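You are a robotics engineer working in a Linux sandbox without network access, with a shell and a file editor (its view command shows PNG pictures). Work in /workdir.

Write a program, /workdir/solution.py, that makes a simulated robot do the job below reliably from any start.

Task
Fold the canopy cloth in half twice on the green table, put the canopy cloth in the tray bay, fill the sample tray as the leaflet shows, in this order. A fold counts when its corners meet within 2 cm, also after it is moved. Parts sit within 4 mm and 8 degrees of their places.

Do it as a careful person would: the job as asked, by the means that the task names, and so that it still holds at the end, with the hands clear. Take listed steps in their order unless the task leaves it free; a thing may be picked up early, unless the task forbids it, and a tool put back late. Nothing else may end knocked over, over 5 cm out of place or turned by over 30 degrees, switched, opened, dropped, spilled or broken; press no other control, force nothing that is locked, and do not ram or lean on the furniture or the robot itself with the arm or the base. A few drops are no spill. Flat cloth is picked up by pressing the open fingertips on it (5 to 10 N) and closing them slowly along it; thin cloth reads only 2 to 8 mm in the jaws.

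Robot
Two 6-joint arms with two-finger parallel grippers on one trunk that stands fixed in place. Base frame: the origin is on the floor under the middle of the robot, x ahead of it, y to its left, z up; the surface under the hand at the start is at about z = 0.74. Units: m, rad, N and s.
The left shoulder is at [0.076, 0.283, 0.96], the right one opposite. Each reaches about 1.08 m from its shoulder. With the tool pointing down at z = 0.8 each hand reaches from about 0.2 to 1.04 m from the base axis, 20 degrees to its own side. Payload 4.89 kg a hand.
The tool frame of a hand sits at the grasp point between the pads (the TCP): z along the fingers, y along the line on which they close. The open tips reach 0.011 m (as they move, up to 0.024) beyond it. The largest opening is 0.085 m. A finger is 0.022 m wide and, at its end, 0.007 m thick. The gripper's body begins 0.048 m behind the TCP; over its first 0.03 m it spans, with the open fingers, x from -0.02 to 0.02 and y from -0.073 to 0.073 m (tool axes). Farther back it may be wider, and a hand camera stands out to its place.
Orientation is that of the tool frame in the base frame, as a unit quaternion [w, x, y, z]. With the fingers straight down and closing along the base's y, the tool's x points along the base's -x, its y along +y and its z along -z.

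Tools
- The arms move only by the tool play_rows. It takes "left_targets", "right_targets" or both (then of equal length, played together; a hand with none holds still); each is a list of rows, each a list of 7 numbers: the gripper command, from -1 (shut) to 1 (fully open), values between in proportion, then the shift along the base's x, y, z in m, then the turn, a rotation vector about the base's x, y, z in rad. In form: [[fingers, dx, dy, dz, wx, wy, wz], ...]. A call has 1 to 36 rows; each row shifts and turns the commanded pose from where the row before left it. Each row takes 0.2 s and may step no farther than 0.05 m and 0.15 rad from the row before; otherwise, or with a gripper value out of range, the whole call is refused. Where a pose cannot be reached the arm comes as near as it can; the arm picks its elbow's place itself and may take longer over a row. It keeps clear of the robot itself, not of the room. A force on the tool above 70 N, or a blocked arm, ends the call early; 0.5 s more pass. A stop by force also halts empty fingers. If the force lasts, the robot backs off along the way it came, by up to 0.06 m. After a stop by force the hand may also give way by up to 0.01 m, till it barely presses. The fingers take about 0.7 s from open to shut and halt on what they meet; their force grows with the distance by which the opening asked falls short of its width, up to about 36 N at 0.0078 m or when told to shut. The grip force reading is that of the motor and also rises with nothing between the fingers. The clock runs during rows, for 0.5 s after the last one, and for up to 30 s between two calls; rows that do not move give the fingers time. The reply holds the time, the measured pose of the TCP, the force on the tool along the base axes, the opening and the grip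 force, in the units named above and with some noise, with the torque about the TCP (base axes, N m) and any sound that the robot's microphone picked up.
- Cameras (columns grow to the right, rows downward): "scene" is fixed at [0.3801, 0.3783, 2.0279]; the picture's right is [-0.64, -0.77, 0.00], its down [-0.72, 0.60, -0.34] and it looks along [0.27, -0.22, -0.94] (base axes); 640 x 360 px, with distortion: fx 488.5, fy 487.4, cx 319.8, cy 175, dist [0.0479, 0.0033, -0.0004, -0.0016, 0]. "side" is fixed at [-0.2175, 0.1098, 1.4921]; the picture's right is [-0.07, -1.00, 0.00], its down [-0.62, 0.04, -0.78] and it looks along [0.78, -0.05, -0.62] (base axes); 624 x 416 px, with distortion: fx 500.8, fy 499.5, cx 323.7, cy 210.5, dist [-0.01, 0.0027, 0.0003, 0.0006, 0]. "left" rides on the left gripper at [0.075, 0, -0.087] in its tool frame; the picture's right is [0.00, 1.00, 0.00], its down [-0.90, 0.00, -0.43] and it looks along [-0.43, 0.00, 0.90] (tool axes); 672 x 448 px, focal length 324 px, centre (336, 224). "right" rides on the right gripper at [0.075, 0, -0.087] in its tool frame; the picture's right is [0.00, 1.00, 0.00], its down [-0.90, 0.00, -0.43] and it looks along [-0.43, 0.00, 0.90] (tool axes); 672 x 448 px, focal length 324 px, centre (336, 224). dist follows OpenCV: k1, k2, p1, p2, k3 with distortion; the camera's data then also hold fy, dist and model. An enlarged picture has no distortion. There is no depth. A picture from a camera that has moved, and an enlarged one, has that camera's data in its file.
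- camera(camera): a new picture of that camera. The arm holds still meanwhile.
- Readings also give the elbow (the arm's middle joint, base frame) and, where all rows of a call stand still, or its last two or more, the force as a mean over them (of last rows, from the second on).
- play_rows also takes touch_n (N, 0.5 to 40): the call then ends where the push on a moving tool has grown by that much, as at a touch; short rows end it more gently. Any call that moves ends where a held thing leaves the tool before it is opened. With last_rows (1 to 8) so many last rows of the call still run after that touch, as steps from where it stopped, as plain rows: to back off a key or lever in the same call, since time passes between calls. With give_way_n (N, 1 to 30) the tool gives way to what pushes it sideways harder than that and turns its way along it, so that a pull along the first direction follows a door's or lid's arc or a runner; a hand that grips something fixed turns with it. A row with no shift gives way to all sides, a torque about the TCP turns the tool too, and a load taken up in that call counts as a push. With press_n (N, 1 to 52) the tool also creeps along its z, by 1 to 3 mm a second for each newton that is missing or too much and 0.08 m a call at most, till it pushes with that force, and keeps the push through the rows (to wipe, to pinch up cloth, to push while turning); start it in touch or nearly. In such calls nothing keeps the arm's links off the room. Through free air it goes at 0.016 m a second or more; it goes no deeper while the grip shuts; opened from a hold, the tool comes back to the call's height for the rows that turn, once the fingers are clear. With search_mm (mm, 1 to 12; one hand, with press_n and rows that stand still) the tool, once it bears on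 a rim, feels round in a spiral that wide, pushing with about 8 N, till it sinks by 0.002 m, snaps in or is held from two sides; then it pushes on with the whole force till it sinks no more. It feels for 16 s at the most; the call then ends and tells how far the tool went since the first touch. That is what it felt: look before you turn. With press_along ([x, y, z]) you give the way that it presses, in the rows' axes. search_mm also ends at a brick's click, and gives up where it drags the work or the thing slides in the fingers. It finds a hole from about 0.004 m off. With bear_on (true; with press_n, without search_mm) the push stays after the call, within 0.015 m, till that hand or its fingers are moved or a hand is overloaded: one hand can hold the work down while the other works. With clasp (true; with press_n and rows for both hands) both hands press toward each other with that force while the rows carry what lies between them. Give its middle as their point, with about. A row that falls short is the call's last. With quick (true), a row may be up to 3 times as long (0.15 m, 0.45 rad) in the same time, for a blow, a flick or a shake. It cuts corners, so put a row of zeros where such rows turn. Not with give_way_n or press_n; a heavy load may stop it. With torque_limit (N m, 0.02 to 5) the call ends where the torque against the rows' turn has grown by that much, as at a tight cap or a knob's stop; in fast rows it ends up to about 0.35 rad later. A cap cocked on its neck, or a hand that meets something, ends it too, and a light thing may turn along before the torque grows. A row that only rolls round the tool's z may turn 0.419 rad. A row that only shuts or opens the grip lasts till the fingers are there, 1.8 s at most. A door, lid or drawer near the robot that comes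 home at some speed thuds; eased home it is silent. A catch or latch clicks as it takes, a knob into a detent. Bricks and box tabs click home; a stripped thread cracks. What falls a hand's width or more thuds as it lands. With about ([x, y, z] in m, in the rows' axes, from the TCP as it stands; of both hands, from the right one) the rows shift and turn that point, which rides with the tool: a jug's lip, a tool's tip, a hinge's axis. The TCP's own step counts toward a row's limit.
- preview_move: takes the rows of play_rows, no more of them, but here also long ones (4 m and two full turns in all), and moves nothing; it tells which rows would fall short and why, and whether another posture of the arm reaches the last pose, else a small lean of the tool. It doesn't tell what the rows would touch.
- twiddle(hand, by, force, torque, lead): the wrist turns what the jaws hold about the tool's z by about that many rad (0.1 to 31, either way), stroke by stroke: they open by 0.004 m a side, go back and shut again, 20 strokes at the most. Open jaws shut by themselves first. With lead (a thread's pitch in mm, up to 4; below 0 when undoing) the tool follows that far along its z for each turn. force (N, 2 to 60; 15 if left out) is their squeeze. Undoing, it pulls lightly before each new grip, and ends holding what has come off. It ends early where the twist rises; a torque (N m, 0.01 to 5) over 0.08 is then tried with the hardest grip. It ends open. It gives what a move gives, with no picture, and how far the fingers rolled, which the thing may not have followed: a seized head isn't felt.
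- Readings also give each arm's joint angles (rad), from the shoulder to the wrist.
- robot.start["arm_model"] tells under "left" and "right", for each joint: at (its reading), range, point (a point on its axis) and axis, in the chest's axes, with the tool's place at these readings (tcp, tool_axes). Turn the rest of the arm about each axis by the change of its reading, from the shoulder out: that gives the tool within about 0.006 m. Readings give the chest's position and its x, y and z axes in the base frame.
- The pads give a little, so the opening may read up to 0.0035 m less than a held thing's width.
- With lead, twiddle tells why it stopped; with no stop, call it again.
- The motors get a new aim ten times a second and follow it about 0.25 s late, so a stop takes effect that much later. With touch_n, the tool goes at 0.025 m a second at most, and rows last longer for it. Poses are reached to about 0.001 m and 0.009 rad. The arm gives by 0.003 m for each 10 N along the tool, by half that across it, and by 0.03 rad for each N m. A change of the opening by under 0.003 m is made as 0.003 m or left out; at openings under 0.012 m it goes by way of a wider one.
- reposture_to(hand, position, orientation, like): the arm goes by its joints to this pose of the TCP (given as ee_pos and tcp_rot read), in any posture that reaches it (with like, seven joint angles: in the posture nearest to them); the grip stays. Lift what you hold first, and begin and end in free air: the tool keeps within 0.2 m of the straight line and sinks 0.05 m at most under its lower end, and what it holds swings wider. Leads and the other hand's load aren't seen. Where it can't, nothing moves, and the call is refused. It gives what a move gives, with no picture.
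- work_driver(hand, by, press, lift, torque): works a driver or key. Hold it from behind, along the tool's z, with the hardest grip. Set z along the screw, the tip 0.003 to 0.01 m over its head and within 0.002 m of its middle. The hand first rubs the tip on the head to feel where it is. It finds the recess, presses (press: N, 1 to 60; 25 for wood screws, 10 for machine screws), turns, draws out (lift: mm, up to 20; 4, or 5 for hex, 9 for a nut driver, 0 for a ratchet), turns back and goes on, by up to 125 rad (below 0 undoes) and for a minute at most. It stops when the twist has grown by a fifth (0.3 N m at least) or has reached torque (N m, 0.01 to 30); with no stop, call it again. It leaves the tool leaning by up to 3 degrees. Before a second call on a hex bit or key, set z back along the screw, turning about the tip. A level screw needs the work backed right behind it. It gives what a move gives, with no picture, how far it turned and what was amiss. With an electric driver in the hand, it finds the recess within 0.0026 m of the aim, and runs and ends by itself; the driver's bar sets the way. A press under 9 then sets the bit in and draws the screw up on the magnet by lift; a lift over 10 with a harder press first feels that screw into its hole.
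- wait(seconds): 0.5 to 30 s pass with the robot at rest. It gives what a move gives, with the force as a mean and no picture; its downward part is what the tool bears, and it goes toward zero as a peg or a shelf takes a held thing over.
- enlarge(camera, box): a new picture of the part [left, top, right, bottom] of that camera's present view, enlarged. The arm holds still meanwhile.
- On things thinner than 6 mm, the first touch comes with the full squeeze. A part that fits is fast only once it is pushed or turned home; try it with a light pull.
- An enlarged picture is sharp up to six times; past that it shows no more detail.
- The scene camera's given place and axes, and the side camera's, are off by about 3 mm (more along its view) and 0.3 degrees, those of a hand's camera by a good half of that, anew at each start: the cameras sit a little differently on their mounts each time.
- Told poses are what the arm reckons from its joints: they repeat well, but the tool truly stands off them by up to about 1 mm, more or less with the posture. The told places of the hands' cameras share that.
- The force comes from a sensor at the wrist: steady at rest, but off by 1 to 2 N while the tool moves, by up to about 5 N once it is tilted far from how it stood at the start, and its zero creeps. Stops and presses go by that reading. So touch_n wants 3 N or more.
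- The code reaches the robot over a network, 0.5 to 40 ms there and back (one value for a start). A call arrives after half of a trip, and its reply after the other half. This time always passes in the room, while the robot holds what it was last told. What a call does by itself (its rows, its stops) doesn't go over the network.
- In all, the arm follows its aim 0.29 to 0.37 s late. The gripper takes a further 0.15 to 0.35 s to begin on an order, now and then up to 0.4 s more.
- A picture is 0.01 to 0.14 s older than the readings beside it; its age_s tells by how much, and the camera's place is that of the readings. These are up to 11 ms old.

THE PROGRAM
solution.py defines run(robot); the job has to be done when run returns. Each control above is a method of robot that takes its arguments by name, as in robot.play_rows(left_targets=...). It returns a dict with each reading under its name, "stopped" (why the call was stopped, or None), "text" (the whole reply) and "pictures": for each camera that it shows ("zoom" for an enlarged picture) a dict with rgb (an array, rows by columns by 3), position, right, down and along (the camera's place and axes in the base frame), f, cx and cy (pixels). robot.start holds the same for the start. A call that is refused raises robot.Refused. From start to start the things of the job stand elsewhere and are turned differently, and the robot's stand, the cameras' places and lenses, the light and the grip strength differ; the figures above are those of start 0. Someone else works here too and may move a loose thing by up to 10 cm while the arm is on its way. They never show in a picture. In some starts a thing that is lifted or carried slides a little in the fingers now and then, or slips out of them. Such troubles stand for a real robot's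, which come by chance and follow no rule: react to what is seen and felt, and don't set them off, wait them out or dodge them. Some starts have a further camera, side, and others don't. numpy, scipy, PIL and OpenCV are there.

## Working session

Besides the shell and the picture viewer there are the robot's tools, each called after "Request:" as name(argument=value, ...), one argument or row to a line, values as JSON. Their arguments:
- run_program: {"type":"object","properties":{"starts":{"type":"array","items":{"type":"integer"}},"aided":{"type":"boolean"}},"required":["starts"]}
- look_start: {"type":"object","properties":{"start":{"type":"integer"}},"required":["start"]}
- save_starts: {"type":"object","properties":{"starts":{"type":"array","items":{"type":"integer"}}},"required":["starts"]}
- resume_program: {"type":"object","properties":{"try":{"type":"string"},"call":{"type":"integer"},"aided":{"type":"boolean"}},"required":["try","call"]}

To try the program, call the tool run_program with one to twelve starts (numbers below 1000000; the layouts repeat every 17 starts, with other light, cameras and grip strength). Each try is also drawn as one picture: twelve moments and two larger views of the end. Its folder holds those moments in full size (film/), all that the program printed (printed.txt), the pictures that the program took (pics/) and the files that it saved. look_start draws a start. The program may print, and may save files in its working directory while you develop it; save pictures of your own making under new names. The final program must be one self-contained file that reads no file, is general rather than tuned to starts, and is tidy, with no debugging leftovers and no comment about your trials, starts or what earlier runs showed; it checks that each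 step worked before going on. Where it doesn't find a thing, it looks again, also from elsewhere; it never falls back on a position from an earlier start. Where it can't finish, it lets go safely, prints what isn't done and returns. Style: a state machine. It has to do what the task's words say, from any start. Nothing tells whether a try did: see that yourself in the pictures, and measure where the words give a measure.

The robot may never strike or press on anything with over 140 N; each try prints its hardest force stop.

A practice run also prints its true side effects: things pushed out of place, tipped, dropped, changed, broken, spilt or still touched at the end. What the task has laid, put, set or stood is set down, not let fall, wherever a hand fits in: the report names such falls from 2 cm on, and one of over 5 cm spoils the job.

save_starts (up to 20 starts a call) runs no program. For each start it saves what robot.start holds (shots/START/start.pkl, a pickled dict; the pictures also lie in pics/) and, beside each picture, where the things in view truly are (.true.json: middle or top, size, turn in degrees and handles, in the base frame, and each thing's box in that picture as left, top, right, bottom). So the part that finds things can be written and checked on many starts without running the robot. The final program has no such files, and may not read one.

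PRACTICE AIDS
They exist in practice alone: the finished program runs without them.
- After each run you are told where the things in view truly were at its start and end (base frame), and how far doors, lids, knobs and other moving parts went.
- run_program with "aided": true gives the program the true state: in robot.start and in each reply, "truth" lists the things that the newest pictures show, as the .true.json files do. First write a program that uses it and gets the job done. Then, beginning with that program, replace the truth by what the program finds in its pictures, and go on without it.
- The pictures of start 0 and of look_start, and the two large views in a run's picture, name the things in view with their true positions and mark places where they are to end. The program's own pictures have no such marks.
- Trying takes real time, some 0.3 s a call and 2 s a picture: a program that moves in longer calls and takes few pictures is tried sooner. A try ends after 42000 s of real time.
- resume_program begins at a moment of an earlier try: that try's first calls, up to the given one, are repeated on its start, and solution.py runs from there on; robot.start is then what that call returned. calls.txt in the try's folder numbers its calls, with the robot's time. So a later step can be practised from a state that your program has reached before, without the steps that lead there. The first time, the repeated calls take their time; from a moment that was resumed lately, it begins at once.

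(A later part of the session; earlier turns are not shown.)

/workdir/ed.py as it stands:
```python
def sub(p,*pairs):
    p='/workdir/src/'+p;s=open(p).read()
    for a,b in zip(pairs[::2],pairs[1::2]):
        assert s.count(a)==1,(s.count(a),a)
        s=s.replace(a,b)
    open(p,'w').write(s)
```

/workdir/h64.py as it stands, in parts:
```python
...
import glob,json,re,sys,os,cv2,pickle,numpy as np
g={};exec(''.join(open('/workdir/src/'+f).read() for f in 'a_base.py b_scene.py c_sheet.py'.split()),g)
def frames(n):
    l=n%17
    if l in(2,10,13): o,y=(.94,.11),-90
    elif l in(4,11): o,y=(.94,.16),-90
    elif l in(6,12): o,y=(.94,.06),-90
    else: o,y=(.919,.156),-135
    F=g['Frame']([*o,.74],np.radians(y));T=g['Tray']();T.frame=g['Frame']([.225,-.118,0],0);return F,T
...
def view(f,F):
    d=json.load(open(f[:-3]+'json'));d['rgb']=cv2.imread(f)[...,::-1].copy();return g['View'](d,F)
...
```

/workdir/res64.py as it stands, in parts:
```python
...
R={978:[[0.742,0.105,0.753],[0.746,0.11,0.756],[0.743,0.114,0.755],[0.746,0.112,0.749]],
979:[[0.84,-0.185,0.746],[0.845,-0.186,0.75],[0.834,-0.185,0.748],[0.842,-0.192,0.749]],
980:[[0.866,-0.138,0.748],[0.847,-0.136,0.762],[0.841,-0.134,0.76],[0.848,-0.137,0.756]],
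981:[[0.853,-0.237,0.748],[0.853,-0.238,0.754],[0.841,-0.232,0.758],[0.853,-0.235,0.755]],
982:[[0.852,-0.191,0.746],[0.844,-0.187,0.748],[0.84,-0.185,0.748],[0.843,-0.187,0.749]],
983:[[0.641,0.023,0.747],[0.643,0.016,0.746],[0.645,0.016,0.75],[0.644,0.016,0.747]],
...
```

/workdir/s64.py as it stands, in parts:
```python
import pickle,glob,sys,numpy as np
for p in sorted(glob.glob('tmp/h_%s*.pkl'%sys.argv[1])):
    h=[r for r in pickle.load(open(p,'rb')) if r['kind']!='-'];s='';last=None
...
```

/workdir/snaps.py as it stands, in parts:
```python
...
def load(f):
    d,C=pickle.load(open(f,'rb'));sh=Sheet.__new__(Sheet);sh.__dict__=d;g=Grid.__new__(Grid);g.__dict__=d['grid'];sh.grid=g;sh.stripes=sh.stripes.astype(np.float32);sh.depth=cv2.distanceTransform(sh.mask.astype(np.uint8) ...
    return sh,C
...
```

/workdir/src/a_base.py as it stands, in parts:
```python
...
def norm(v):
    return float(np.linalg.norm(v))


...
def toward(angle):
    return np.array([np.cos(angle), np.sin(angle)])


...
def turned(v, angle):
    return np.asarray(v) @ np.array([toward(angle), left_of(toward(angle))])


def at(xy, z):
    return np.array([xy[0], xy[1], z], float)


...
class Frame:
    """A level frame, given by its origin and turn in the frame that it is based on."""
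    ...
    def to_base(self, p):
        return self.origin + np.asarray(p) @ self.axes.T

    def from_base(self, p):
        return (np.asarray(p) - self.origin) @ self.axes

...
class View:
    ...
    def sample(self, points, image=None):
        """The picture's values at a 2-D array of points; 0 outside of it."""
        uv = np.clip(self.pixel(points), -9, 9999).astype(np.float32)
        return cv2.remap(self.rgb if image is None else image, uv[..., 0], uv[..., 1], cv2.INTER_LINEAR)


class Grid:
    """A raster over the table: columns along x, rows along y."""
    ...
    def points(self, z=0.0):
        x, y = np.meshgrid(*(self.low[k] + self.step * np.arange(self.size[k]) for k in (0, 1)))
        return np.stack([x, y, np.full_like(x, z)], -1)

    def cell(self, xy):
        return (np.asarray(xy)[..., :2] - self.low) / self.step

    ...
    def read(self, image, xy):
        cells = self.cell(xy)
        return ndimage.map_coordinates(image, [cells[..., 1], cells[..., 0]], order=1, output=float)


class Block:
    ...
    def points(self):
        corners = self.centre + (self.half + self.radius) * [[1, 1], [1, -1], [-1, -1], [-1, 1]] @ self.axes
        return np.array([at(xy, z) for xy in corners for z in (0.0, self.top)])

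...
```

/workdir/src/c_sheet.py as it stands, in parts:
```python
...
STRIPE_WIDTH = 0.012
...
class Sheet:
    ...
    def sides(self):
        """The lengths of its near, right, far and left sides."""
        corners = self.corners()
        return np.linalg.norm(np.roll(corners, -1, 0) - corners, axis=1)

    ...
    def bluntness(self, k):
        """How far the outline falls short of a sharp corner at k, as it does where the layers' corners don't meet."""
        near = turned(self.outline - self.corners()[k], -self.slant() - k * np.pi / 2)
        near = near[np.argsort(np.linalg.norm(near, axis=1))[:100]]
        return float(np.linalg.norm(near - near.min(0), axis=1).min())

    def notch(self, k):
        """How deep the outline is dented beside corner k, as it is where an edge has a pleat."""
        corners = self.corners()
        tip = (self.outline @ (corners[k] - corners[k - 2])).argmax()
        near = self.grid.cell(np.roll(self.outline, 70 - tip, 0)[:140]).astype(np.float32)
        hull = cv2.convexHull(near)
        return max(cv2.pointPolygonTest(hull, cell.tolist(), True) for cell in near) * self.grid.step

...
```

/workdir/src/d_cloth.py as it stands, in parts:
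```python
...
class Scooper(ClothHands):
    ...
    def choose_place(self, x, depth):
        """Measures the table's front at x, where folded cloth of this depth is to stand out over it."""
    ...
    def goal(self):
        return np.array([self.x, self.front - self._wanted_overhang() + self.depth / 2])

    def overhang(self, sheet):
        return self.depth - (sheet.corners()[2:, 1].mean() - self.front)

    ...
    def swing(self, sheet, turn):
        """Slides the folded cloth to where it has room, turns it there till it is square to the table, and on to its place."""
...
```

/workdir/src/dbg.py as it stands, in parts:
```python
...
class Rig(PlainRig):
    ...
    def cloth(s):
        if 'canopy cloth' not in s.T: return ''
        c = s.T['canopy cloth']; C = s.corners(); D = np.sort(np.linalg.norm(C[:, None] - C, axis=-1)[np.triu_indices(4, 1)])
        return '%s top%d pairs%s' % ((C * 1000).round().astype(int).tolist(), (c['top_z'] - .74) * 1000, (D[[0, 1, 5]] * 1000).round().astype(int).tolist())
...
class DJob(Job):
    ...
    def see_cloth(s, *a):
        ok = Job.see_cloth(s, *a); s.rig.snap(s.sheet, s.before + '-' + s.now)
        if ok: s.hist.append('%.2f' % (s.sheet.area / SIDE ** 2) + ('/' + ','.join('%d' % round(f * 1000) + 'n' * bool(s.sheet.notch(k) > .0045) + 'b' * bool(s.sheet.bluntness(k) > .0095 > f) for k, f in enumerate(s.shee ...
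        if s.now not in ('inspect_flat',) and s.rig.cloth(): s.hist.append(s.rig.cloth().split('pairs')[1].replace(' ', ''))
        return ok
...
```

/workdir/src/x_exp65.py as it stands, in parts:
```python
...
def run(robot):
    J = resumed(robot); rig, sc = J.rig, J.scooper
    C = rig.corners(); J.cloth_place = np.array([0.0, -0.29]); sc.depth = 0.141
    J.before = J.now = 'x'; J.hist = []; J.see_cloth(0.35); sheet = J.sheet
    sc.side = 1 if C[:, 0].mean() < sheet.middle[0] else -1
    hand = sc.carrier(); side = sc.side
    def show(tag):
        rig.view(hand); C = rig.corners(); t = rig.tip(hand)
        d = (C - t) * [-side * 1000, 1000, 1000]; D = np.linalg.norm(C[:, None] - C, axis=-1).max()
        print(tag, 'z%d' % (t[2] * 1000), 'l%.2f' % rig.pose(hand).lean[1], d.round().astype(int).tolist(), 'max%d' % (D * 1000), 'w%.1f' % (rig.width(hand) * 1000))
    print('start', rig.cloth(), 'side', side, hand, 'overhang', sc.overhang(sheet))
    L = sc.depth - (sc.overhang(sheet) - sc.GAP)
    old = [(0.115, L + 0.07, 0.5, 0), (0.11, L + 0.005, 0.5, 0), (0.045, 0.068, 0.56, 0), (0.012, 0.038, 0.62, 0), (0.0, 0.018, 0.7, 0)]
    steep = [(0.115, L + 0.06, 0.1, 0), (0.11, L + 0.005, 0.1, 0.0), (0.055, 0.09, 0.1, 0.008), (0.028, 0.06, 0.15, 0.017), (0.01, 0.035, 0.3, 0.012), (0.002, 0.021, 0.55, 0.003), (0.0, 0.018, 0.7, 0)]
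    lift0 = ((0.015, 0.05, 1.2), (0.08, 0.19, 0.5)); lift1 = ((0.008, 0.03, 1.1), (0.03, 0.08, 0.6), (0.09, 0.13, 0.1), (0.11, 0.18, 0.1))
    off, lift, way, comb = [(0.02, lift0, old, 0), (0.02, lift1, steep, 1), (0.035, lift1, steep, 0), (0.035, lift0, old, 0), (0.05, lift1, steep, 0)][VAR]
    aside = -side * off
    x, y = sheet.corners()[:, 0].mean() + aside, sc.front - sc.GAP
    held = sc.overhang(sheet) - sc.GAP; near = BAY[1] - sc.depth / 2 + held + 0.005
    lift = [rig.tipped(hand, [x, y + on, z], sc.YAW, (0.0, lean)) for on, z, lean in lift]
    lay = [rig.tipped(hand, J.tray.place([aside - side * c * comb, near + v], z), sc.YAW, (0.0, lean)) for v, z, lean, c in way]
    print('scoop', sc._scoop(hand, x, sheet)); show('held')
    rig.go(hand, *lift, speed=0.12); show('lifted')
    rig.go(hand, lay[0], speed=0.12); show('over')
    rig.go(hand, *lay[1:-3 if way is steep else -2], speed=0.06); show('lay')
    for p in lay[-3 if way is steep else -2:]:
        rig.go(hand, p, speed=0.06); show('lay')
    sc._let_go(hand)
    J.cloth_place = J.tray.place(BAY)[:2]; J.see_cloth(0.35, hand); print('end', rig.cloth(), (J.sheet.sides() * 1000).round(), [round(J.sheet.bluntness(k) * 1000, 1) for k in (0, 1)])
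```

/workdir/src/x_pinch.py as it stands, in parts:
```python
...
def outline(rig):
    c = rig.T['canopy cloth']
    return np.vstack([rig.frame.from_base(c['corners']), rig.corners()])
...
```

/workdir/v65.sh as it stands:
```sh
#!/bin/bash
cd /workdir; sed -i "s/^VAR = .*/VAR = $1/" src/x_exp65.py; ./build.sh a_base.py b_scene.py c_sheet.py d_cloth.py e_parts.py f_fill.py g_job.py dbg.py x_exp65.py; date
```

Request:
resume_program(
  try="064_start988",
  call=162,
  aided=true,
)

```text
start 988: the program ran to its end; ended at 387 s after 27 calls; force stops 0; side effects: none; picture: runs/066_start988/film.png
truly, at the start (base frame, m): canopy cloth middle [0.812, 0.187, 0.758], its own corners [[0.752, 0.297, 0.741], [0.803, 0.202, 0.741], [0.852, 0.158, 0.744], [0.78, 0.227, 0.777]], 22% lying open; green table top [0.94, 0.11, 0.74], turned -90.0 degrees; tray bay top [0.914, -0.115, 0.745], turned -90.0 degrees; red sample handle middle [0.966, -0.293, 0.779], turned 33.0 degrees; black sample handle middle [1.069, -0.321, 0.779], turned 177.0 degrees; blue sample handle middle [0.992, -0.394, 0.779], turned 81.0 degrees; yellow sample handle middle [0.712, -0.414, 0.779], turned 16.0 degrees; black sample runner middle [0.806, -0.362, 0.762], turned 131.0 degrees; white sample runner middle [0.638, -0.364, 0.762], turned -137.0 degrees; brown sample knob middle [0.685, -0.295, 0.759], turned -52.0 degrees; pink sample knob middle [0.755, -0.285, 0.759], turned 39.0 degrees; brown sample ferrule middle [0.883, -0.44, 0.767], turned 124.0 degrees; gold sample ferrule middle [0.872, -0.396, 0.767], turned -61.0 degrees; silver sample finial middle [0.906, -0.305, 0.755], turned 160.0 degrees; teal sample finial middle [0.809, -0.268,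 0.755], turned 100.0 degrees; sample tray middle [0.822, -0.115, 0.752], turned -90.0 degrees
truly, at the end (base frame, m): canopy cloth middle [0.921, -0.1, 0.751], its own corners [[0.843, -0.048, 0.749], [0.839, -0.051, 0.748], [0.862, -0.045, 0.746], [0.848, -0.049, 0.753]], 25% lying open; green table top [0.94, 0.11, 0.74], turned -90.0 degrees; tray bay top [0.914, -0.115, 0.745], turned -90.0 degrees; red sample handle middle [0.966, -0.293, 0.779], turned 33.0 degrees; black sample handle middle [1.069, -0.321, 0.779], turned 177.0 degrees; blue sample handle middle [0.992, -0.394, 0.779], turned 81.0 degrees; yellow sample handle middle [0.712, -0.414, 0.779], turned 16.0 degrees; black sample runner middle [0.806, -0.362, 0.762], turned 131.0 degrees; white sample runner middle [0.638, -0.364, 0.762], turned -137.0 degrees; brown sample knob middle [0.685, -0.295, 0.759], turned -52.0 degrees; pink sample knob middle [0.755, -0.285, 0.759], turned 39.0 degrees; brown sample ferrule middle [0.883, -0.44, 0.767], turned 124.0 degrees; gold sample ferrule middle [0.872, -0.396, 0.767], turned -61.0 degrees; silver sample finial middle [0.906, -0.305, 0.755], turned 160.0 degrees; teal sample finial middle [0.809, -0.268, 0.755], turned 100.0 degrees; sample tray middle [0.822, -0.115, 0.752], turned -90.0 degrees
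start [[-66, -360, -10], [-62, -362, -12], [-65, -343, -23], [-62, -363, -7]] top15 pairs[5, 5, 26] side 1 right overhang 0.0278382757902145
scoop True
held z0 l1.31 [[22, -22, 7], [19, -24, 6], [21, 0, -1], [20, -23, 8]] max25 w3.1
lifted z178 l0.10 [[23, -2, 23], [20, -3, 25], [22, -2, 1], [20, -1, 23]] max24 w3.1
over z176 l0.45 [[21, -9, 23], [18, -12, 24], [21, -1, 2], [18, -9, 23]] max24 w3.1
lay z60 l0.15 [[23, -3, 23], [20, -4, 25], [21, -1, 0], [20, -2, 23]] max25 w3.1
lay z35 l0.30 [[23, -7, 21], [20, -8, 23], [21, -2, -1], [20, -6, 22]] max24 w3.1
lay z20 l0.55 [[22, -11, 19], [20, -13, 21], [21, -1, -1], [20, -11, 20]] max25 w3.1
lay z17 l0.70 [[23, -14, 17], [20, -17, 18], [21, -1, -1], [20, -14, 18]] max24 w3.1
end [[158, -97, 9], [161, -101, 8], [155, -78, 6], [159, -92, 13]] top27 pairs[5, 6, 24] [132. 136. 147. 145.] [3.8, 1.6]
```

```bash
cd /workdir; cat > w65.py <<'E'
import sys,glob,cv2,numpy as np,os
rows=[]
for r in sys.argv[1:]:
    fs=sorted(glob.glob('runs/%s_*/pics/*.png'%r),key=lambda f:int(os.path.basename(f).split('_')[0]));fs=[f for f in fs if 'scene' not in f and 'side' not in f]
    z=[k for k,f in enumerate(fs) if 'zoom' in f];fs=[fs[z[0]+2],fs[z[0]+4],fs[z[-1]-1],fs[z[-1]]]
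    rows.append(np.hstack([cv2.resize(cv2.imread(f),(480,320)) for f in fs]))
cv2.imwrite('tmp/m.png',np.vstack(rows))
E
python w65.py 065 066
```

```text
(no output)
```

View /workdir/tmp/m.png

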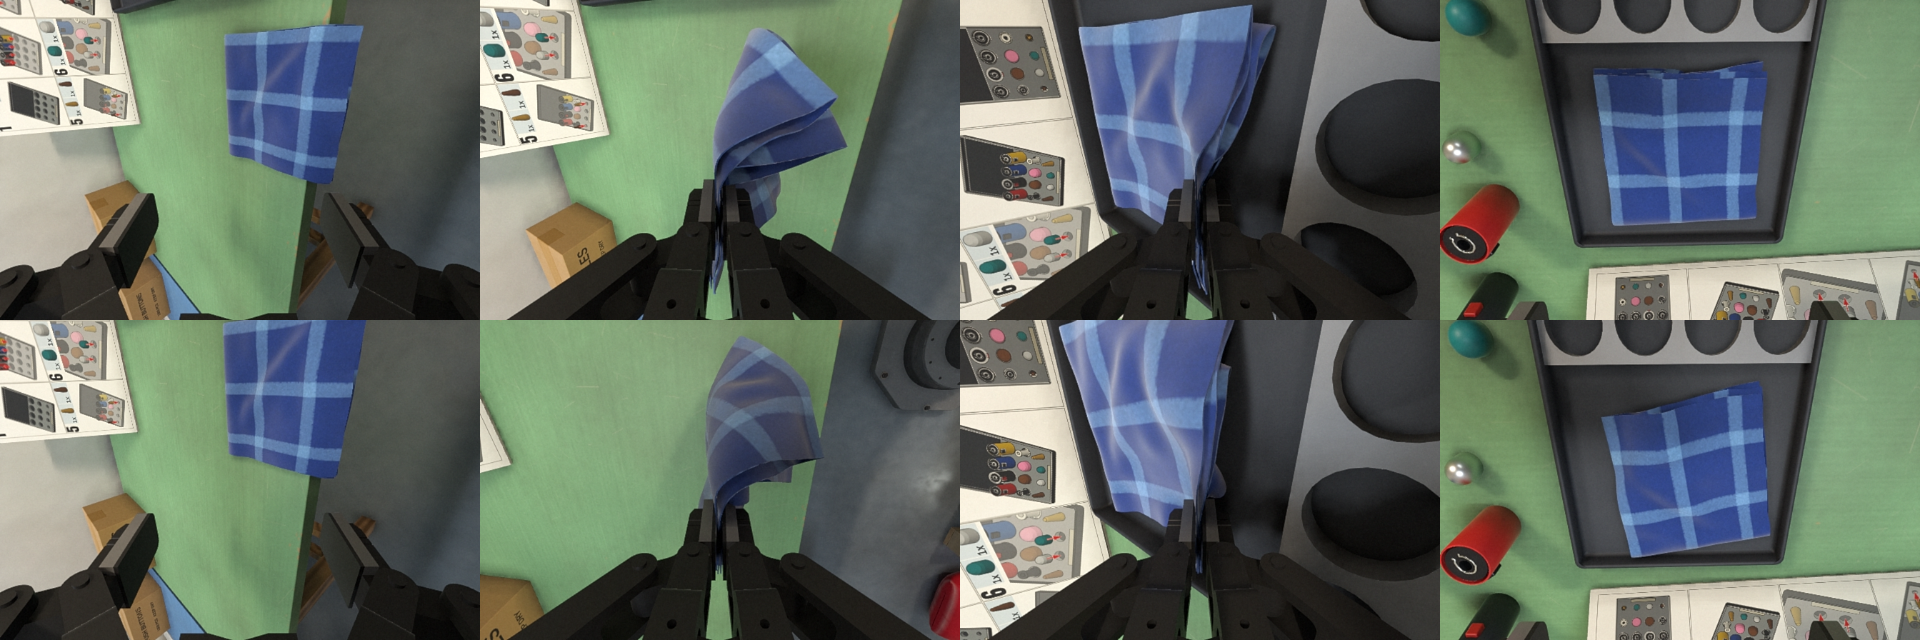

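```bash
cd /workdir; cat > o65.py <<'E'
from h64 import *
for p in sorted(glob.glob('tmp/h_064*.pkl')):
    n=int(p[-7:-4]);F,T=frames(n);h=[r for r in pickle.load(open(p,'rb')) if r['kind']!='-']
    for k,r in enumerate(h[:-1]):
        if r['kind']=='edge' and h[k+1]['kind'] in('bay','pack'):
            bay=h[k+1]['kind']=='bay';q=[q for q in h[:k] if q['kind']==('pack' if bay else 'strip')][-1]
            dep=q['sides'][[1,3] if bay else [0,2]].mean();fr=g['front_edge'](view(r['f'],F),r['corners'][:,0].mean()) or -.34
            print(n,int(r['t']),'STOW' if bay else 'fold','depth %.0f overhang %.1f seen %.1f'%(dep,dep-1000*(r['corners'][2:,1].mean()-fr),1000*(fr-r['corners'][:2,1].mean())),np.round(h[k+1]['blunt'][:2] if bay else h[k+1]['blunt'][2:],1),h[k+1]['sides'].round()[[1,3]])
E
python o65.py | sort -k3,3 -k7,7n
```

```text
984 2994 STOW depth 135 overhang 20.2 seen 17.0 [ 8.7 15.1] [128. 149.]
981 1003 STOW depth 143 overhang 21.0 seen 21.9 [2.8 5.5] [147. 144.]
979 1470 STOW depth 142 overhang 21.2 seen 22.5 [5.4 7. ] [147. 142.]
989 2233 STOW depth 143 overhang 22.0 seen 19.5 [2.7 8.9] [144. 146.]
982 1061 STOW depth 145 overhang 22.1 seen 21.6 [2.1 5. ] [143. 140.]
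980 2219 STOW depth 142 overhang 22.2 seen 22.4 [3.6 4.3] [140. 144.]
984 3613 STOW depth 142 overhang 22.2 seen 22.0 [3.8 1.3] [143. 145.]
988 343 STOW depth 140 overhang 22.6 seen 20.2 [5.5 3. ] [143. 138.]
987 1986 STOW depth 142 overhang 22.8 seen 21.7 [5.6 4.5] [146. 144.]
978 1367 STOW depth 141 overhang 23.0 seen 22.2 [14.8  9.6] [142. 155.]
983 464 STOW depth 143 overhang 23.2 seen 21.6 [1.8 4.2] [146. 142.]
980 912 STOW depth 143 overhang 23.3 seen 21.3 [ 5.1 17.1] [151. 140.]
986 611 STOW depth 140 overhang 23.9 seen 19.6 [9.1 4.9] [138. 146.]
989 1116 STOW depth 143 overhang 23.9 seen 20.1 [ 9.6 10.8] [146. 142.]
985 1430 STOW depth 144 overhang 24.4 seen 19.2 [4.8 3.1] [147. 147.]
987 2328 STOW depth 141 overhang 24.5 seen 22.9 [9.3 1.8] [140. 145.]
978 2777 STOW depth 140 overhang 25.2 seen 21.6 [2.6 7. ] [142. 147.]
987 1558 STOW depth 141 overhang 25.6 seen 22.8 [ 2.7 11.8] [141. 142.]
981 931 fold depth 283 overhang 17.9 seen 16.5 [2.2 4.6] [143. 143.]
978 655 fold depth 280 overhang 18.7 seen 15.1 [10.1  5.1] [139. 142.]
986 543 fold depth 283 overhang 18.8 seen 16.9 [3.1 2.9] [142. 141.]
982 631 fold depth 284 overhang 19.5 seen 16.6 [3.  5.7] [144. 141.]
979 1399 fold depth 281 overhang 19.7 seen 16.9 [2.1 8. ] [144. 141.]
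982 991 fold depth 277 overhang 19.8 seen 9.1 [2.3 7.6] [143. 141.]
979 930 fold depth 279 overhang 19.9 seen 8.6 [4.4 6.1] [141. 143.]
978 345 fold depth 284 overhang 20.0 seen 16.1 [5.8 2.7] [139. 142.]
987 1488 fold depth 283 overhang 20.0 seen 17.9 [3.4 4.9] [143. 140.]
978 1297 fold depth 280 overhang 20.2 seen 16.9 [5.6 4. ] [144. 138.]
984 2925 fold depth 273 overhang 20.4 seen 18.2 [ 3.5 21.1] [138. 133.]
980 2150 fold depth 281 overhang 20.6 seen 17.2 [4.3 4.4] [142. 140.]
980 843 fold depth 283 overhang 20.7 seen 17.7 [3.1 5.1] [143. 142.]
985 1360 fold depth 282 overhang 21.0 seen 16.7 [2.5 5.2] [140. 146.]
989 1047 fold depth 286 overhang 21.3 seen 19.2 [6.5 1.4] [145. 142.]
988 269 fold depth 282 overhang 21.7 seen 12.8 [3.6 2.7] [138. 141.]
984 3543 fold depth 281 overhang 21.8 seen 16.5 [4.  1.4] [141. 142.]
987 1914 fold depth 284 overhang 21.8 seen 18.9 [2.5 2.2] [137. 141.]
978 2707 fold depth 279 overhang 21.9 seen 19.9 [3.6 2.6] [137. 141.]
987 2259 fold depth 284 overhang 22.0 seen 16.4 [2.3 3.4] [140. 139.]
984 357 fold depth 281 overhang 22.7 seen 13.2 [ 4.5 11.8] [141. 142.]
989 2164 fold depth 282 overhang 23.1 seen 15.0 [7.5 4.7] [145. 141.]
983 394 fold depth 286 overhang 23.6 seen 17.3 [5.3 5. ] [143. 143.]
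989 286 fold depth 284 overhang 24.7 seen 5.1 [ 1.6 12.3] [140. 154.]
```

```bash
cd /workdir; python - <<'E'
from ed import sub
sub('x_exp65.py',"""    print('start', rig.cloth(), 'side'""","""    def to(over):
        type(sc)._wanted_overhang = lambda s: over
        sc.x = 0.0; sc.swing(J.sheet, 0.0); J.cloth_place = sc.goal(); J.see_cloth(0.35)
        print('want', over, 'is %.1f' % (sc.overhang(J.sheet) * 1000), rig.cloth(), (J.sheet.sides() * 1000).round())
    sc.choose_place(0.0, 0.140); print('front', sc.front)
    for over in OVERS: to(over)
    sheet = J.sheet
    print('start', rig.cloth(), 'side'""","VAR = 4","VAR = 4\nOVERS = (-0.005, 0.016, 0.019)")
E
./v65.sh 0
```

```text
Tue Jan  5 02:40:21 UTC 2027
```

Request:
resume_program(
  try="064_start988",
  call=162,
  aided=true,
)

```text
start 988: the program ran to its end; ended at 416 s after 45 calls; force stops 0; side effects: none; picture: runs/067_start988/film.png
truly, at the start (base frame, m): canopy cloth middle [0.812, 0.187, 0.758], its own corners [[0.752, 0.297, 0.741], [0.803, 0.202, 0.741], [0.852, 0.158, 0.744], [0.78, 0.227, 0.777]], 22% lying open; green table top [0.94, 0.11, 0.74], turned -90.0 degrees; tray bay top [0.914, -0.115, 0.745], turned -90.0 degrees; red sample handle middle [0.966, -0.293, 0.779], turned 33.0 degrees; black sample handle middle [1.069, -0.321, 0.779], turned 177.0 degrees; blue sample handle middle [0.992, -0.394, 0.779], turned 81.0 degrees; yellow sample handle middle [0.712, -0.414, 0.779], turned 16.0 degrees; black sample runner middle [0.806, -0.362, 0.762], turned 131.0 degrees; white sample runner middle [0.638, -0.364, 0.762], turned -137.0 degrees; brown sample knob middle [0.685, -0.295, 0.759], turned -52.0 degrees; pink sample knob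 middle [0.755, -0.285, 0.759], turned 39.0 degrees; brown sample ferrule middle [0.883, -0.44, 0.767], turned 124.0 degrees; gold sample ferrule middle [0.872, -0.396, 0.767], turned -61.0 degrees; silver sample finial middle [0.906, -0.305, 0.755], turned 160.0 degrees; teal sample finial middle [0.809, -0.268, 0.755], turned 100.0 degrees; sample tray middle [0.822, -0.115, 0.752], turned -90.0 degrees
truly, at the end (base frame, m): canopy cloth middle [0.914, -0.109, 0.748], its own corners [[0.846, -0.041, 0.749], [0.843, -0.044, 0.749], [0.843, -0.043, 0.746], [0.849, -0.044, 0.752]], 25% lying open; green table top [0.94, 0.11, 0.74], turned -90.0 degrees; tray bay top [0.914, -0.115, 0.745], turned -90.0 degrees; red sample handle middle [0.966, -0.293, 0.779], turned 33.0 degrees; black sample handle middle [1.069, -0.321, 0.779], turned 177.0 degrees; blue sample handle middle [0.992, -0.394, 0.779], turned 81.0 degrees; yellow sample handle middle [0.712, -0.414, 0.779], turned 16.0 degrees; black sample runner middle [0.806, -0.362, 0.762], turned 131.0 degrees; white sample runner middle [0.638, -0.364, 0.762], turned -137.0 degrees; brown sample knob middle [0.685, -0.295, 0.759], turned -52.0 degrees; pink sample knob middle [0.755, -0.285, 0.759], turned 39.0 degrees; brown sample ferrule middle [0.883, -0.44, 0.767], turned 124.0 degrees; gold sample ferrule middle [0.872, -0.396, 0.767], turned -61.0 degrees; silver sample finial middle [0.906, -0.305, 0.755], turned 160.0 degrees; teal sample finial middle [0.809, -0.268, 0.755], turned 100.0 degrees; sample tray middle [0.822, -0.115, 0.752], turned -90.0 degrees
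front -0.3438614563023289
want -0.005 is -4.0 [[-75, -335, 3], [-71, -338, 3], [-74, -338, 1], [-72, -335, 5]] top15 pairs[4, 4, 5] [140. 144. 144. 141.]
want 0.016 is 15.6 [[-74, -354, -1], [-70, -357, -2], [-72, -354, -8], [-71, -355, 2]] top15 pairs[4, 5, 10] [140. 144. 143. 140.]
want 0.019 is 18.6 [[-73, -357, -4], [-69, -359, -5], [-72, -355, -12], [-70, -358, -1]] top15 pairs[4, 4, 12] [140. 144. 143. 138.]
start [[-73, -357, -4], [-69, -359, -5], [-72, -355, -12], [-70, -358, -1]] top15 pairs[4, 4, 12] side 1 right overhang 0.018586606
scoop True
held z2 l1.31 [[54, -12, 3], [51, -14, 3], [51, -13, -6], [51, -12, 7]] max13 w3.1
lifted z186 l0.49 [[53, -5, 12], [50, -5, 13], [46, -24, 0], [50, -2, 13]] max25 w2.8
over z194 l0.50 [[53, -6, 12], [50, -6, 13], [46, -25, 0], [50, -2, 14]] max27 w2.8
lay z68 l0.55 [[53, -7, 11], [50, -8, 12], [43, -27, -3], [50, -6, 12]] max26 w2.8
lay z37 l0.63 [[53, -9, 10], [50, -10, 11], [44, -25, -5], [50, -7, 11]] max24 w2.8
lay z18 l0.70 [[53, -11, 9], [50, -12, 10], [49, -20, -2], [50, -8, 11]] max17 w2.8
end [[151, -94, 9], [154, -97, 9], [153, -97, 6], [154, -91, 12]] top21 pairs[3, 4, 9] [143. 145. 144. 144.] [3.9, 2.7]
```

```bash
cd /workdir; python - <<'E'
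from ed import sub
sub('x_exp65.py',"OVERS = (-0.005, 0.016, 0.019)","OVERS = (-0.005, 0.019)","    lift = [rig.tipped","    sc.front = -0.341; y = sc.front - sc.GAP\n    lift = [rig.tipped")
E
./v65.sh 2
```

```text
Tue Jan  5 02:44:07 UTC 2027
```

Request:
resume_program(
  try="064_start988",
  call=162,
  aided=true,
)

```text
start 988: the program ran to its end; ended at 408 s after 41 calls; force stops 0; side effects: none; picture: runs/068_start988/film.png
truly, at the start (base frame, m): canopy cloth middle [0.812, 0.187, 0.758], its own corners [[0.752, 0.297, 0.741], [0.803, 0.202, 0.741], [0.852, 0.158, 0.744], [0.78, 0.227, 0.777]], 22% lying open; green table top [0.94, 0.11, 0.74], turned -90.0 degrees; tray bay top [0.914, -0.115, 0.745], turned -90.0 degrees; red sample handle middle [0.966, -0.293, 0.779], turned 33.0 degrees; black sample handle middle [1.069, -0.321, 0.779], turned 177.0 degrees; blue sample handle middle [0.992, -0.394, 0.779], turned 81.0 degrees; yellow sample handle middle [0.712, -0.414, 0.779], turned 16.0 degrees; black sample runner middle [0.806, -0.362, 0.762], turned 131.0 degrees; white sample runner middle [0.638, -0.364, 0.762], turned -137.0 degrees; brown sample knob middle [0.685, -0.295, 0.759], turned -52.0 degrees; pink sample knob middle [0.755, -0.285, 0.759], turned 39.0 degrees; brown sample ferrule middle [0.883, -0.44, 0.767], turned 124.0 degrees; gold sample ferrule middle [0.872, -0.396, 0.767], turned -61.0 degrees; silver sample finial middle [0.906, -0.305, 0.755], turned 160.0 degrees; teal sample finial middle [0.809, -0.268, 0.755], turned 100.0 degrees; sample tray middle [0.822, -0.115, 0.752], turned -90.0 degrees
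truly, at the end (base frame, m): canopy cloth middle [0.912, -0.104, 0.75], its own corners [[0.842, -0.042, 0.749], [0.837, -0.046, 0.749], [0.837, -0.043, 0.746], [0.844, -0.045, 0.752]], 25% lying open; green table top [0.94, 0.11, 0.74], turned -90.0 degrees; tray bay top [0.914, -0.115, 0.745], turned -90.0 degrees; red sample handle middle [0.966, -0.293, 0.779], turned 33.0 degrees; black sample handle middle [1.069, -0.321, 0.779], turned 177.0 degrees; blue sample handle middle [0.992, -0.394, 0.779], turned 81.0 degrees; yellow sample handle middle [0.712, -0.414, 0.779], turned 16.0 degrees; black sample runner middle [0.806, -0.362, 0.762], turned 131.0 degrees; white sample runner middle [0.638, -0.364, 0.762], turned -137.0 degrees; brown sample knob middle [0.685, -0.295, 0.759], turned -52.0 degrees; pink sample knob middle [0.755, -0.285, 0.759], turned 39.0 degrees; brown sample ferrule middle [0.883, -0.44, 0.767], turned 124.0 degrees; gold sample ferrule middle [0.872, -0.396, 0.767], turned -61.0 degrees; silver sample finial middle [0.906, -0.305, 0.755], turned 160.0 degrees; teal sample finial middle [0.809, -0.268, 0.755], turned 100.0 degrees; sample tray middle [0.822, -0.115, 0.752], turned -90.0 degrees
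front -0.3444967777072699
want -0.005 is -4.4 [[-74, -336, 3], [-70, -339, 3], [-72, -339, 1], [-71, -337, 5]] top15 pairs[3, 3, 5] [140. 145. 143. 141.]
want 0.019 is 16.1 [[-74, -355, -2], [-71, -358, -4], [-73, -354, -9], [-71, -356, 0]] top15 pairs[4, 4, 9] [140. 145. 143. 140.]
start [[-74, -355, -2], [-71, -358, -4], [-73, -354, -9], [-71, -356, 0]] top15 pairs[4, 4, 9] side 1 right overhang 0.016098127
scoop True
held z2 l1.31 [[40, -13, 4], [37, -15, 5], [39, -15, -2], [37, -13, 9]] max11 w3.1
lifted z177 l0.08 [[41, 0, 13], [36, -1, 15], [38, -11, 14], [36, 7, 14]] max18 w2.8
over z186 l0.37 [[39, -5, 15], [35, -6, 17], [36, -15, 12], [35, 2, 18]] max18 w2.8
lay z59 l0.15 [[40, -1, 13], [36, -2, 14], [37, -11, 12], [36, 6, 14]] max17 w2.8
lay z35 l0.30 [[41, -2, 12], [36, -4, 14], [37, -13, 10], [37, 3, 14]] max16 w2.8
lay z20 l0.55 [[39, -8, 11], [36, -10, 12], [33, -21, 4], [36, -2, 15]] max22 w2.8
lay z18 l0.70 [[40, -10, 10], [36, -12, 11], [33, -22, 1], [36, -4, 15]] max23 w2.8
end [[152, -98, 9], [156, -103, 9], [153, -103, 6], [155, -96, 12]] top23 pairs[4, 5, 9] [135. 140. 146. 144.] [3.4, 4.5]
```

```bash
cd /workdir; sed -i 's/fs\[z\[0\]+2\],fs\[z\[0\]+4\]/fs[z[-2]+1],fs[z[-2]+4]/' w65.py; python w65.py 067 068
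```

```text
(no output)
```

View /workdir/tmp/m.png

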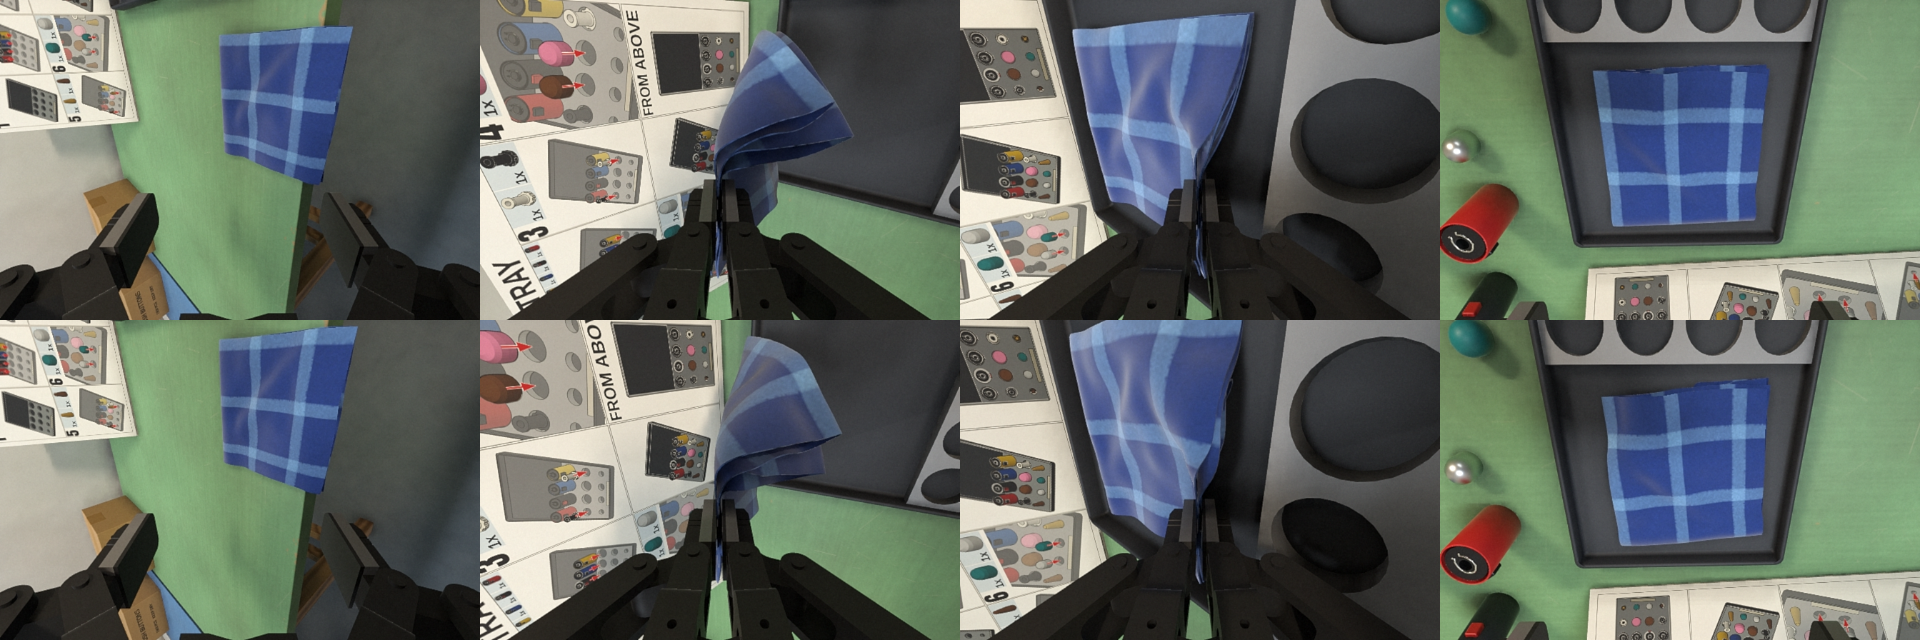

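```bash
cd /workdir
grep -n "class Grid" -A32 src/a_base.py; grep -n "def turned" -A6 src/a_base.py; grep -n "class Frame" -A20 src/a_base.py
python - <<'E'
from ed import sub
sub('c_sheet.py','''    def notch(self, k):''','''    def _outermost(self, k, angle=np.pi / 4):
        """The point of the outline that lies farthest out at corner k, at this angle between its two sides."""
        return self.outline[(self.outline @ toward(self.slant() + k * np.pi / 2 + angle)).argmin()]

    def _crossing(self, k):
        """The frame at which the top layer's two outermost stripes cross, by corner k."""
        slant, arms = self.slant(), Grid([-0.02, -0.02], [0.021, 0.021], 0.004).points()[..., :2].reshape(-1, 2)
        drawn = 1.0 * (np.abs(arms).min(1) < STRIPE_WIDTH / 2)
        spots = Grid([0.012, 0.012], [0.06, 0.06], 0.0015).points()[..., :2].reshape(-1, 2)
        spots = self.corners()[k] + turned(spots, slant + k * np.pi / 2)
        turns = slant + np.arange(-0.25, 0.26, 0.05)
        stripes = np.where(self.depth > 0.002, self.stripes, self.stripes[self.depth > 0.002].mean())
        match = np.array([self.grid.read(stripes, spots[:, None] + turned(arms, turn)) @ (drawn - drawn.mean()) for turn in turns])
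        turn, spot = np.unravel_index(match.argmax(), match.shape)
        return Frame(at(spots[spot], 0), turns[turn])

    def margins(self, k):
        """How far corner k of the flat cloth lies beyond the outermost stripes, in x and in y."""
        return np.abs(self._crossing(k).from_base(at(self._outermost(k), 0))[:2])

    def corner_gap(self, k, margins):
        """How far apart the layers' corners show at k: those that stand out, and the top one, which has these margins."""
        top = self._crossing(k).to_base(at(-np.sign(toward((k + 0.5) * np.pi / 2)) * margins, 0))[:2]
        corners = [top] + [self._outermost(k, angle) for angle in np.radians([17, 45, 73])]
        return max(norm(a - b) for a, b in itertools.combinations(corners, 2))

    def notch(self, k):''')
E
cat > g64.py <<'E'
from h64 import *
from res64 import R
import itertools,time
ims=[]
for p in sorted(glob.glob('tmp/h_%s*.pkl'%sys.argv[1])):
    n=int(p.split('start')[1][:-4]);F,T=frames(n);h=pickle.load(open(p,'rb'))
    S=[k for k,r in enumerate(h) if r['kind']=='strip'];sh=lambda r:g['Sheet'](view(r['f'],F),r['place'],.28,T)
    for i,e in zip(S,S[1:]+[None]):
        seg=h[i:e];fl=[r for r in h[:i] if r['kind']=='flat'][-1];P=[k for k,r in enumerate(seg) if r['kind']=='pack']
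        if not P: continue
        ed=[r for r in seg[:P[0]] if r['kind']=='edge'][-1];side=1 if seg[P[0]-1]['eye'][0]-.075>ed['corners'][:,0].mean() else -1
        top=2*(h[i]['corners'][:,1].mean()<-.24)+(side>0);m=sh(fl).margins(top)[::-1];out=[]
        for r in seg:
            if r['kind'] in('pack','bay'):
                k=(2 if side>0 else 3)-2*(r['kind']=='bay');s=sh(r);gap=s.corner_gap(k,m)*1000;out.append('%s %.0f(b%.0f)'%(r['kind'][0],gap,s.bluntness(k)*1000))
                if r is seg[P[0]]: continue
                c=s.corners()[k]+.015*g['unit'](s.middle-s.corners()[k])*1.41;G=g['Grid'](c-.04,c+.04,.0004);im=np.ascontiguousarray(np.clip(255*(view(r['f'],F).sample(G.points(.003))[:,:,::-1]/255.)**.7,0,255).astype(np.uint8))
                t=s._crossing(k).to_base(g['at'](-np.sign(g['toward']((k+.5)*np.pi/2))*m,0))[:2];cv2.circle(im,G.cell(t).round().astype(int).tolist(),3,(0,0,255),-1)
                for a in(17,45,73): cv2.circle(im,G.cell(s._outermost(k,np.radians(a))).round().astype(int).tolist(),2,(0,255,255),-1)
                im=cv2.resize(im[::-1],(190,190));cv2.putText(im,'%d %d g%.0f'%(n,r['t'],gap),(3,100),0,.5,(255,255,255),1);ims.append(im)
        tr='' if e or n not in R else 'TRUE xy %.0f'%(1000*max(np.linalg.norm((np.array(a)-b)[:2]) for a,b in itertools.combinations(R[n],2)))
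        print(n,int(h[i]['t']),'top',top,(m*1000).round(),*out,tr)
ims+=[0*ims[0]]*(-len(ims)%10);cv2.imwrite('tmp/m.png',np.vstack([np.hstack(ims[k:k+10]) for k in range(0,len(ims),10)]))
E
time python g64.py 064
```

```text
204:class Grid:
205-    """A raster over the table: columns along x, rows along y."""
206-
207-    def __init__(self, low, high, step):
208-        self.low, self.step = np.array(low, float), step
209-        self.size = np.round((np.array(high) - self.low) / step).astype(int) + 1
210-
211-    def points(self, z=0.0):
212-        x, y = np.meshgrid(*(self.low[k] + self.step * np.arange(self.size[k]) for k in (0, 1)))
213-        return np.stack([x, y, np.full_like(x, z)], -1)
214-
215-    def cell(self, xy):
216-        return (np.asarray(xy)[..., :2] - self.low) / self.step
217-
218-    def place(self, cells):
219-        return self.low + self.step * np.asarray(cells)
220-
221-    def read(self, image, xy):
222-        cells = self.cell(xy)
223-        return ndimage.map_coordinates(image, [cells[..., 1], cells[..., 0]], order=1, output=float)
224-
225-
226-class Block:
227-    """Something in the way: an upright prism over a rectangle with round corners."""
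228-
229-    def __init__(self, centre, size, top, yaw=0.0, radius=0.0):
230-        self.centre, self.half = np.array(centre[:2], float), np.array(size, float) / 2
231-        self.top, self.radius = top, radius
232-        self.axes = np.array([toward(yaw), left_of(toward(yaw))])
233-
234-    def beside(self, points):
235-        out = np.abs((points[..., :2] - self.centre) @ self.axes.T) - self.half
236-        return np.linalg.norm(np.maximum(out, 0), axis=-1) + np.minimum(out.max(-1), 0) - self.radius
53:def turned(v, angle):
54-    return np.asarray(v) @ np.array([toward(angle), left_of(toward(angle))])
55-
56-
57-def at(xy, z):
58-    return np.array([xy[0], xy[1], z], float)
59-
65:class Frame:
66-    """A level frame, given by its origin and turn in the frame that it is based on."""
67-
68-    def __init__(self, origin, yaw):
69-        self.origin = np.array(origin, float)
70-        self.yaw = float(yaw)
71-        self.axes = Rotation.from_euler("z", yaw).as_matrix()
72-
73-    def to_base(self, p):
74-        return self.origin + np.asarray(p) @ self.axes.T
75-
76-    def from_base(self, p):
77-        return (np.asarray(p) - self.origin) @ self.axes
78-
79-    def nudged(self, x, y, yaw, z=0.0):
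80-        return Frame(self.origin + [x, y, z], self.yaw + yaw)
81-
82-
83-class Pose:
84-    """A tool pose: place, turn about the upright, and the lean of the fingers.
85-
978 327 top 3 [18. 28.] p 12(b6) p 11(b7) 
978 637 top 3 [16. 30.] p 14(b10) p 14(b7) 
978 1281 top 0 [31. 19.] p 17(b4) p 15(b5) b 31(b10) b 29(b10) 
978 2690 top 1 [31. 21.] p 5(b4) p 4(b4) b 7(b3) TRUE xy 9
979 915 top 2 [29. 19.] p 15(b6) p 18(b8) 
979 1383 top 2 [28. 19.] p 13(b8) p 14(b7) b 16(b7) b 14(b7) TRUE xy 11
980 826 top 2 [27. 20.] p 7(b5) p 10(b4) b 27(b17) b 28(b17) 
980 2134 top 0 [33. 18.] p 11(b4) p 3(b4) b 9(b4) TRUE xy 25
981 916 top 0 [32. 21.] p 11(b5) p 8(b4) b 15(b6) TRUE xy 13
982 615 top 2 [33. 18.] p 10(b6) p 15(b7) 
982 975 top 0 [31. 19.] p 14(b8) p 3(b6) b 13(b5) b 14(b5) TRUE xy 13
983 375 top 2 [18. 22.] p 10(b5) p 8(b3) b 11(b4) TRUE xy 8
984 340 top 0 [29. 17.] p 16(b12) p 16(b10) 
984 2908 top 1 [32. 20.] p 6(b3) p 9(b5) b 12(b9) b 7(b7) 
984 3527 top 0 [30. 21.] p 21(b1) p 18(b2) b 24(b1) TRUE xy 22
985 1343 top 1 [21. 32.] p 5(b2) p 7(b4) b 10(b5) TRUE xy 7
986 525 top 2 [29. 23.] p 6(b3) p 6(b3) b 14(b5) TRUE xy 12
987 1470 top 2 [23. 23.] p 13(b5) p 10(b5) b 23(b12) b 22(b12) 
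987 1887 top 1 [18. 29.] p 8(b2) p 7(b6) b 13(b6) b 15(b9) 
987 2231 top 2 [18. 22.] p 5(b3) p 6(b4) b 10(b2) TRUE xy 35
988 254 top 1 [20. 31.] p 4(b4) p 5(b4) b 14(b5) b 13(b6) TRUE xy 12
989 269 top 2 [29. 21.] p 32(b12) p 31(b12) 
989 1029 top 2 [18. 22.] p 6(b1) p 8(b3) b 20(b11) b 20(b10) 
989 2147 top 2 [21. 22.] p 14(b5) p 12(b4) b 17(b9) b 16(b9) TRUE xy 14
real	0m20.976s
user	0m20.325s
sys	0m0.898s
```

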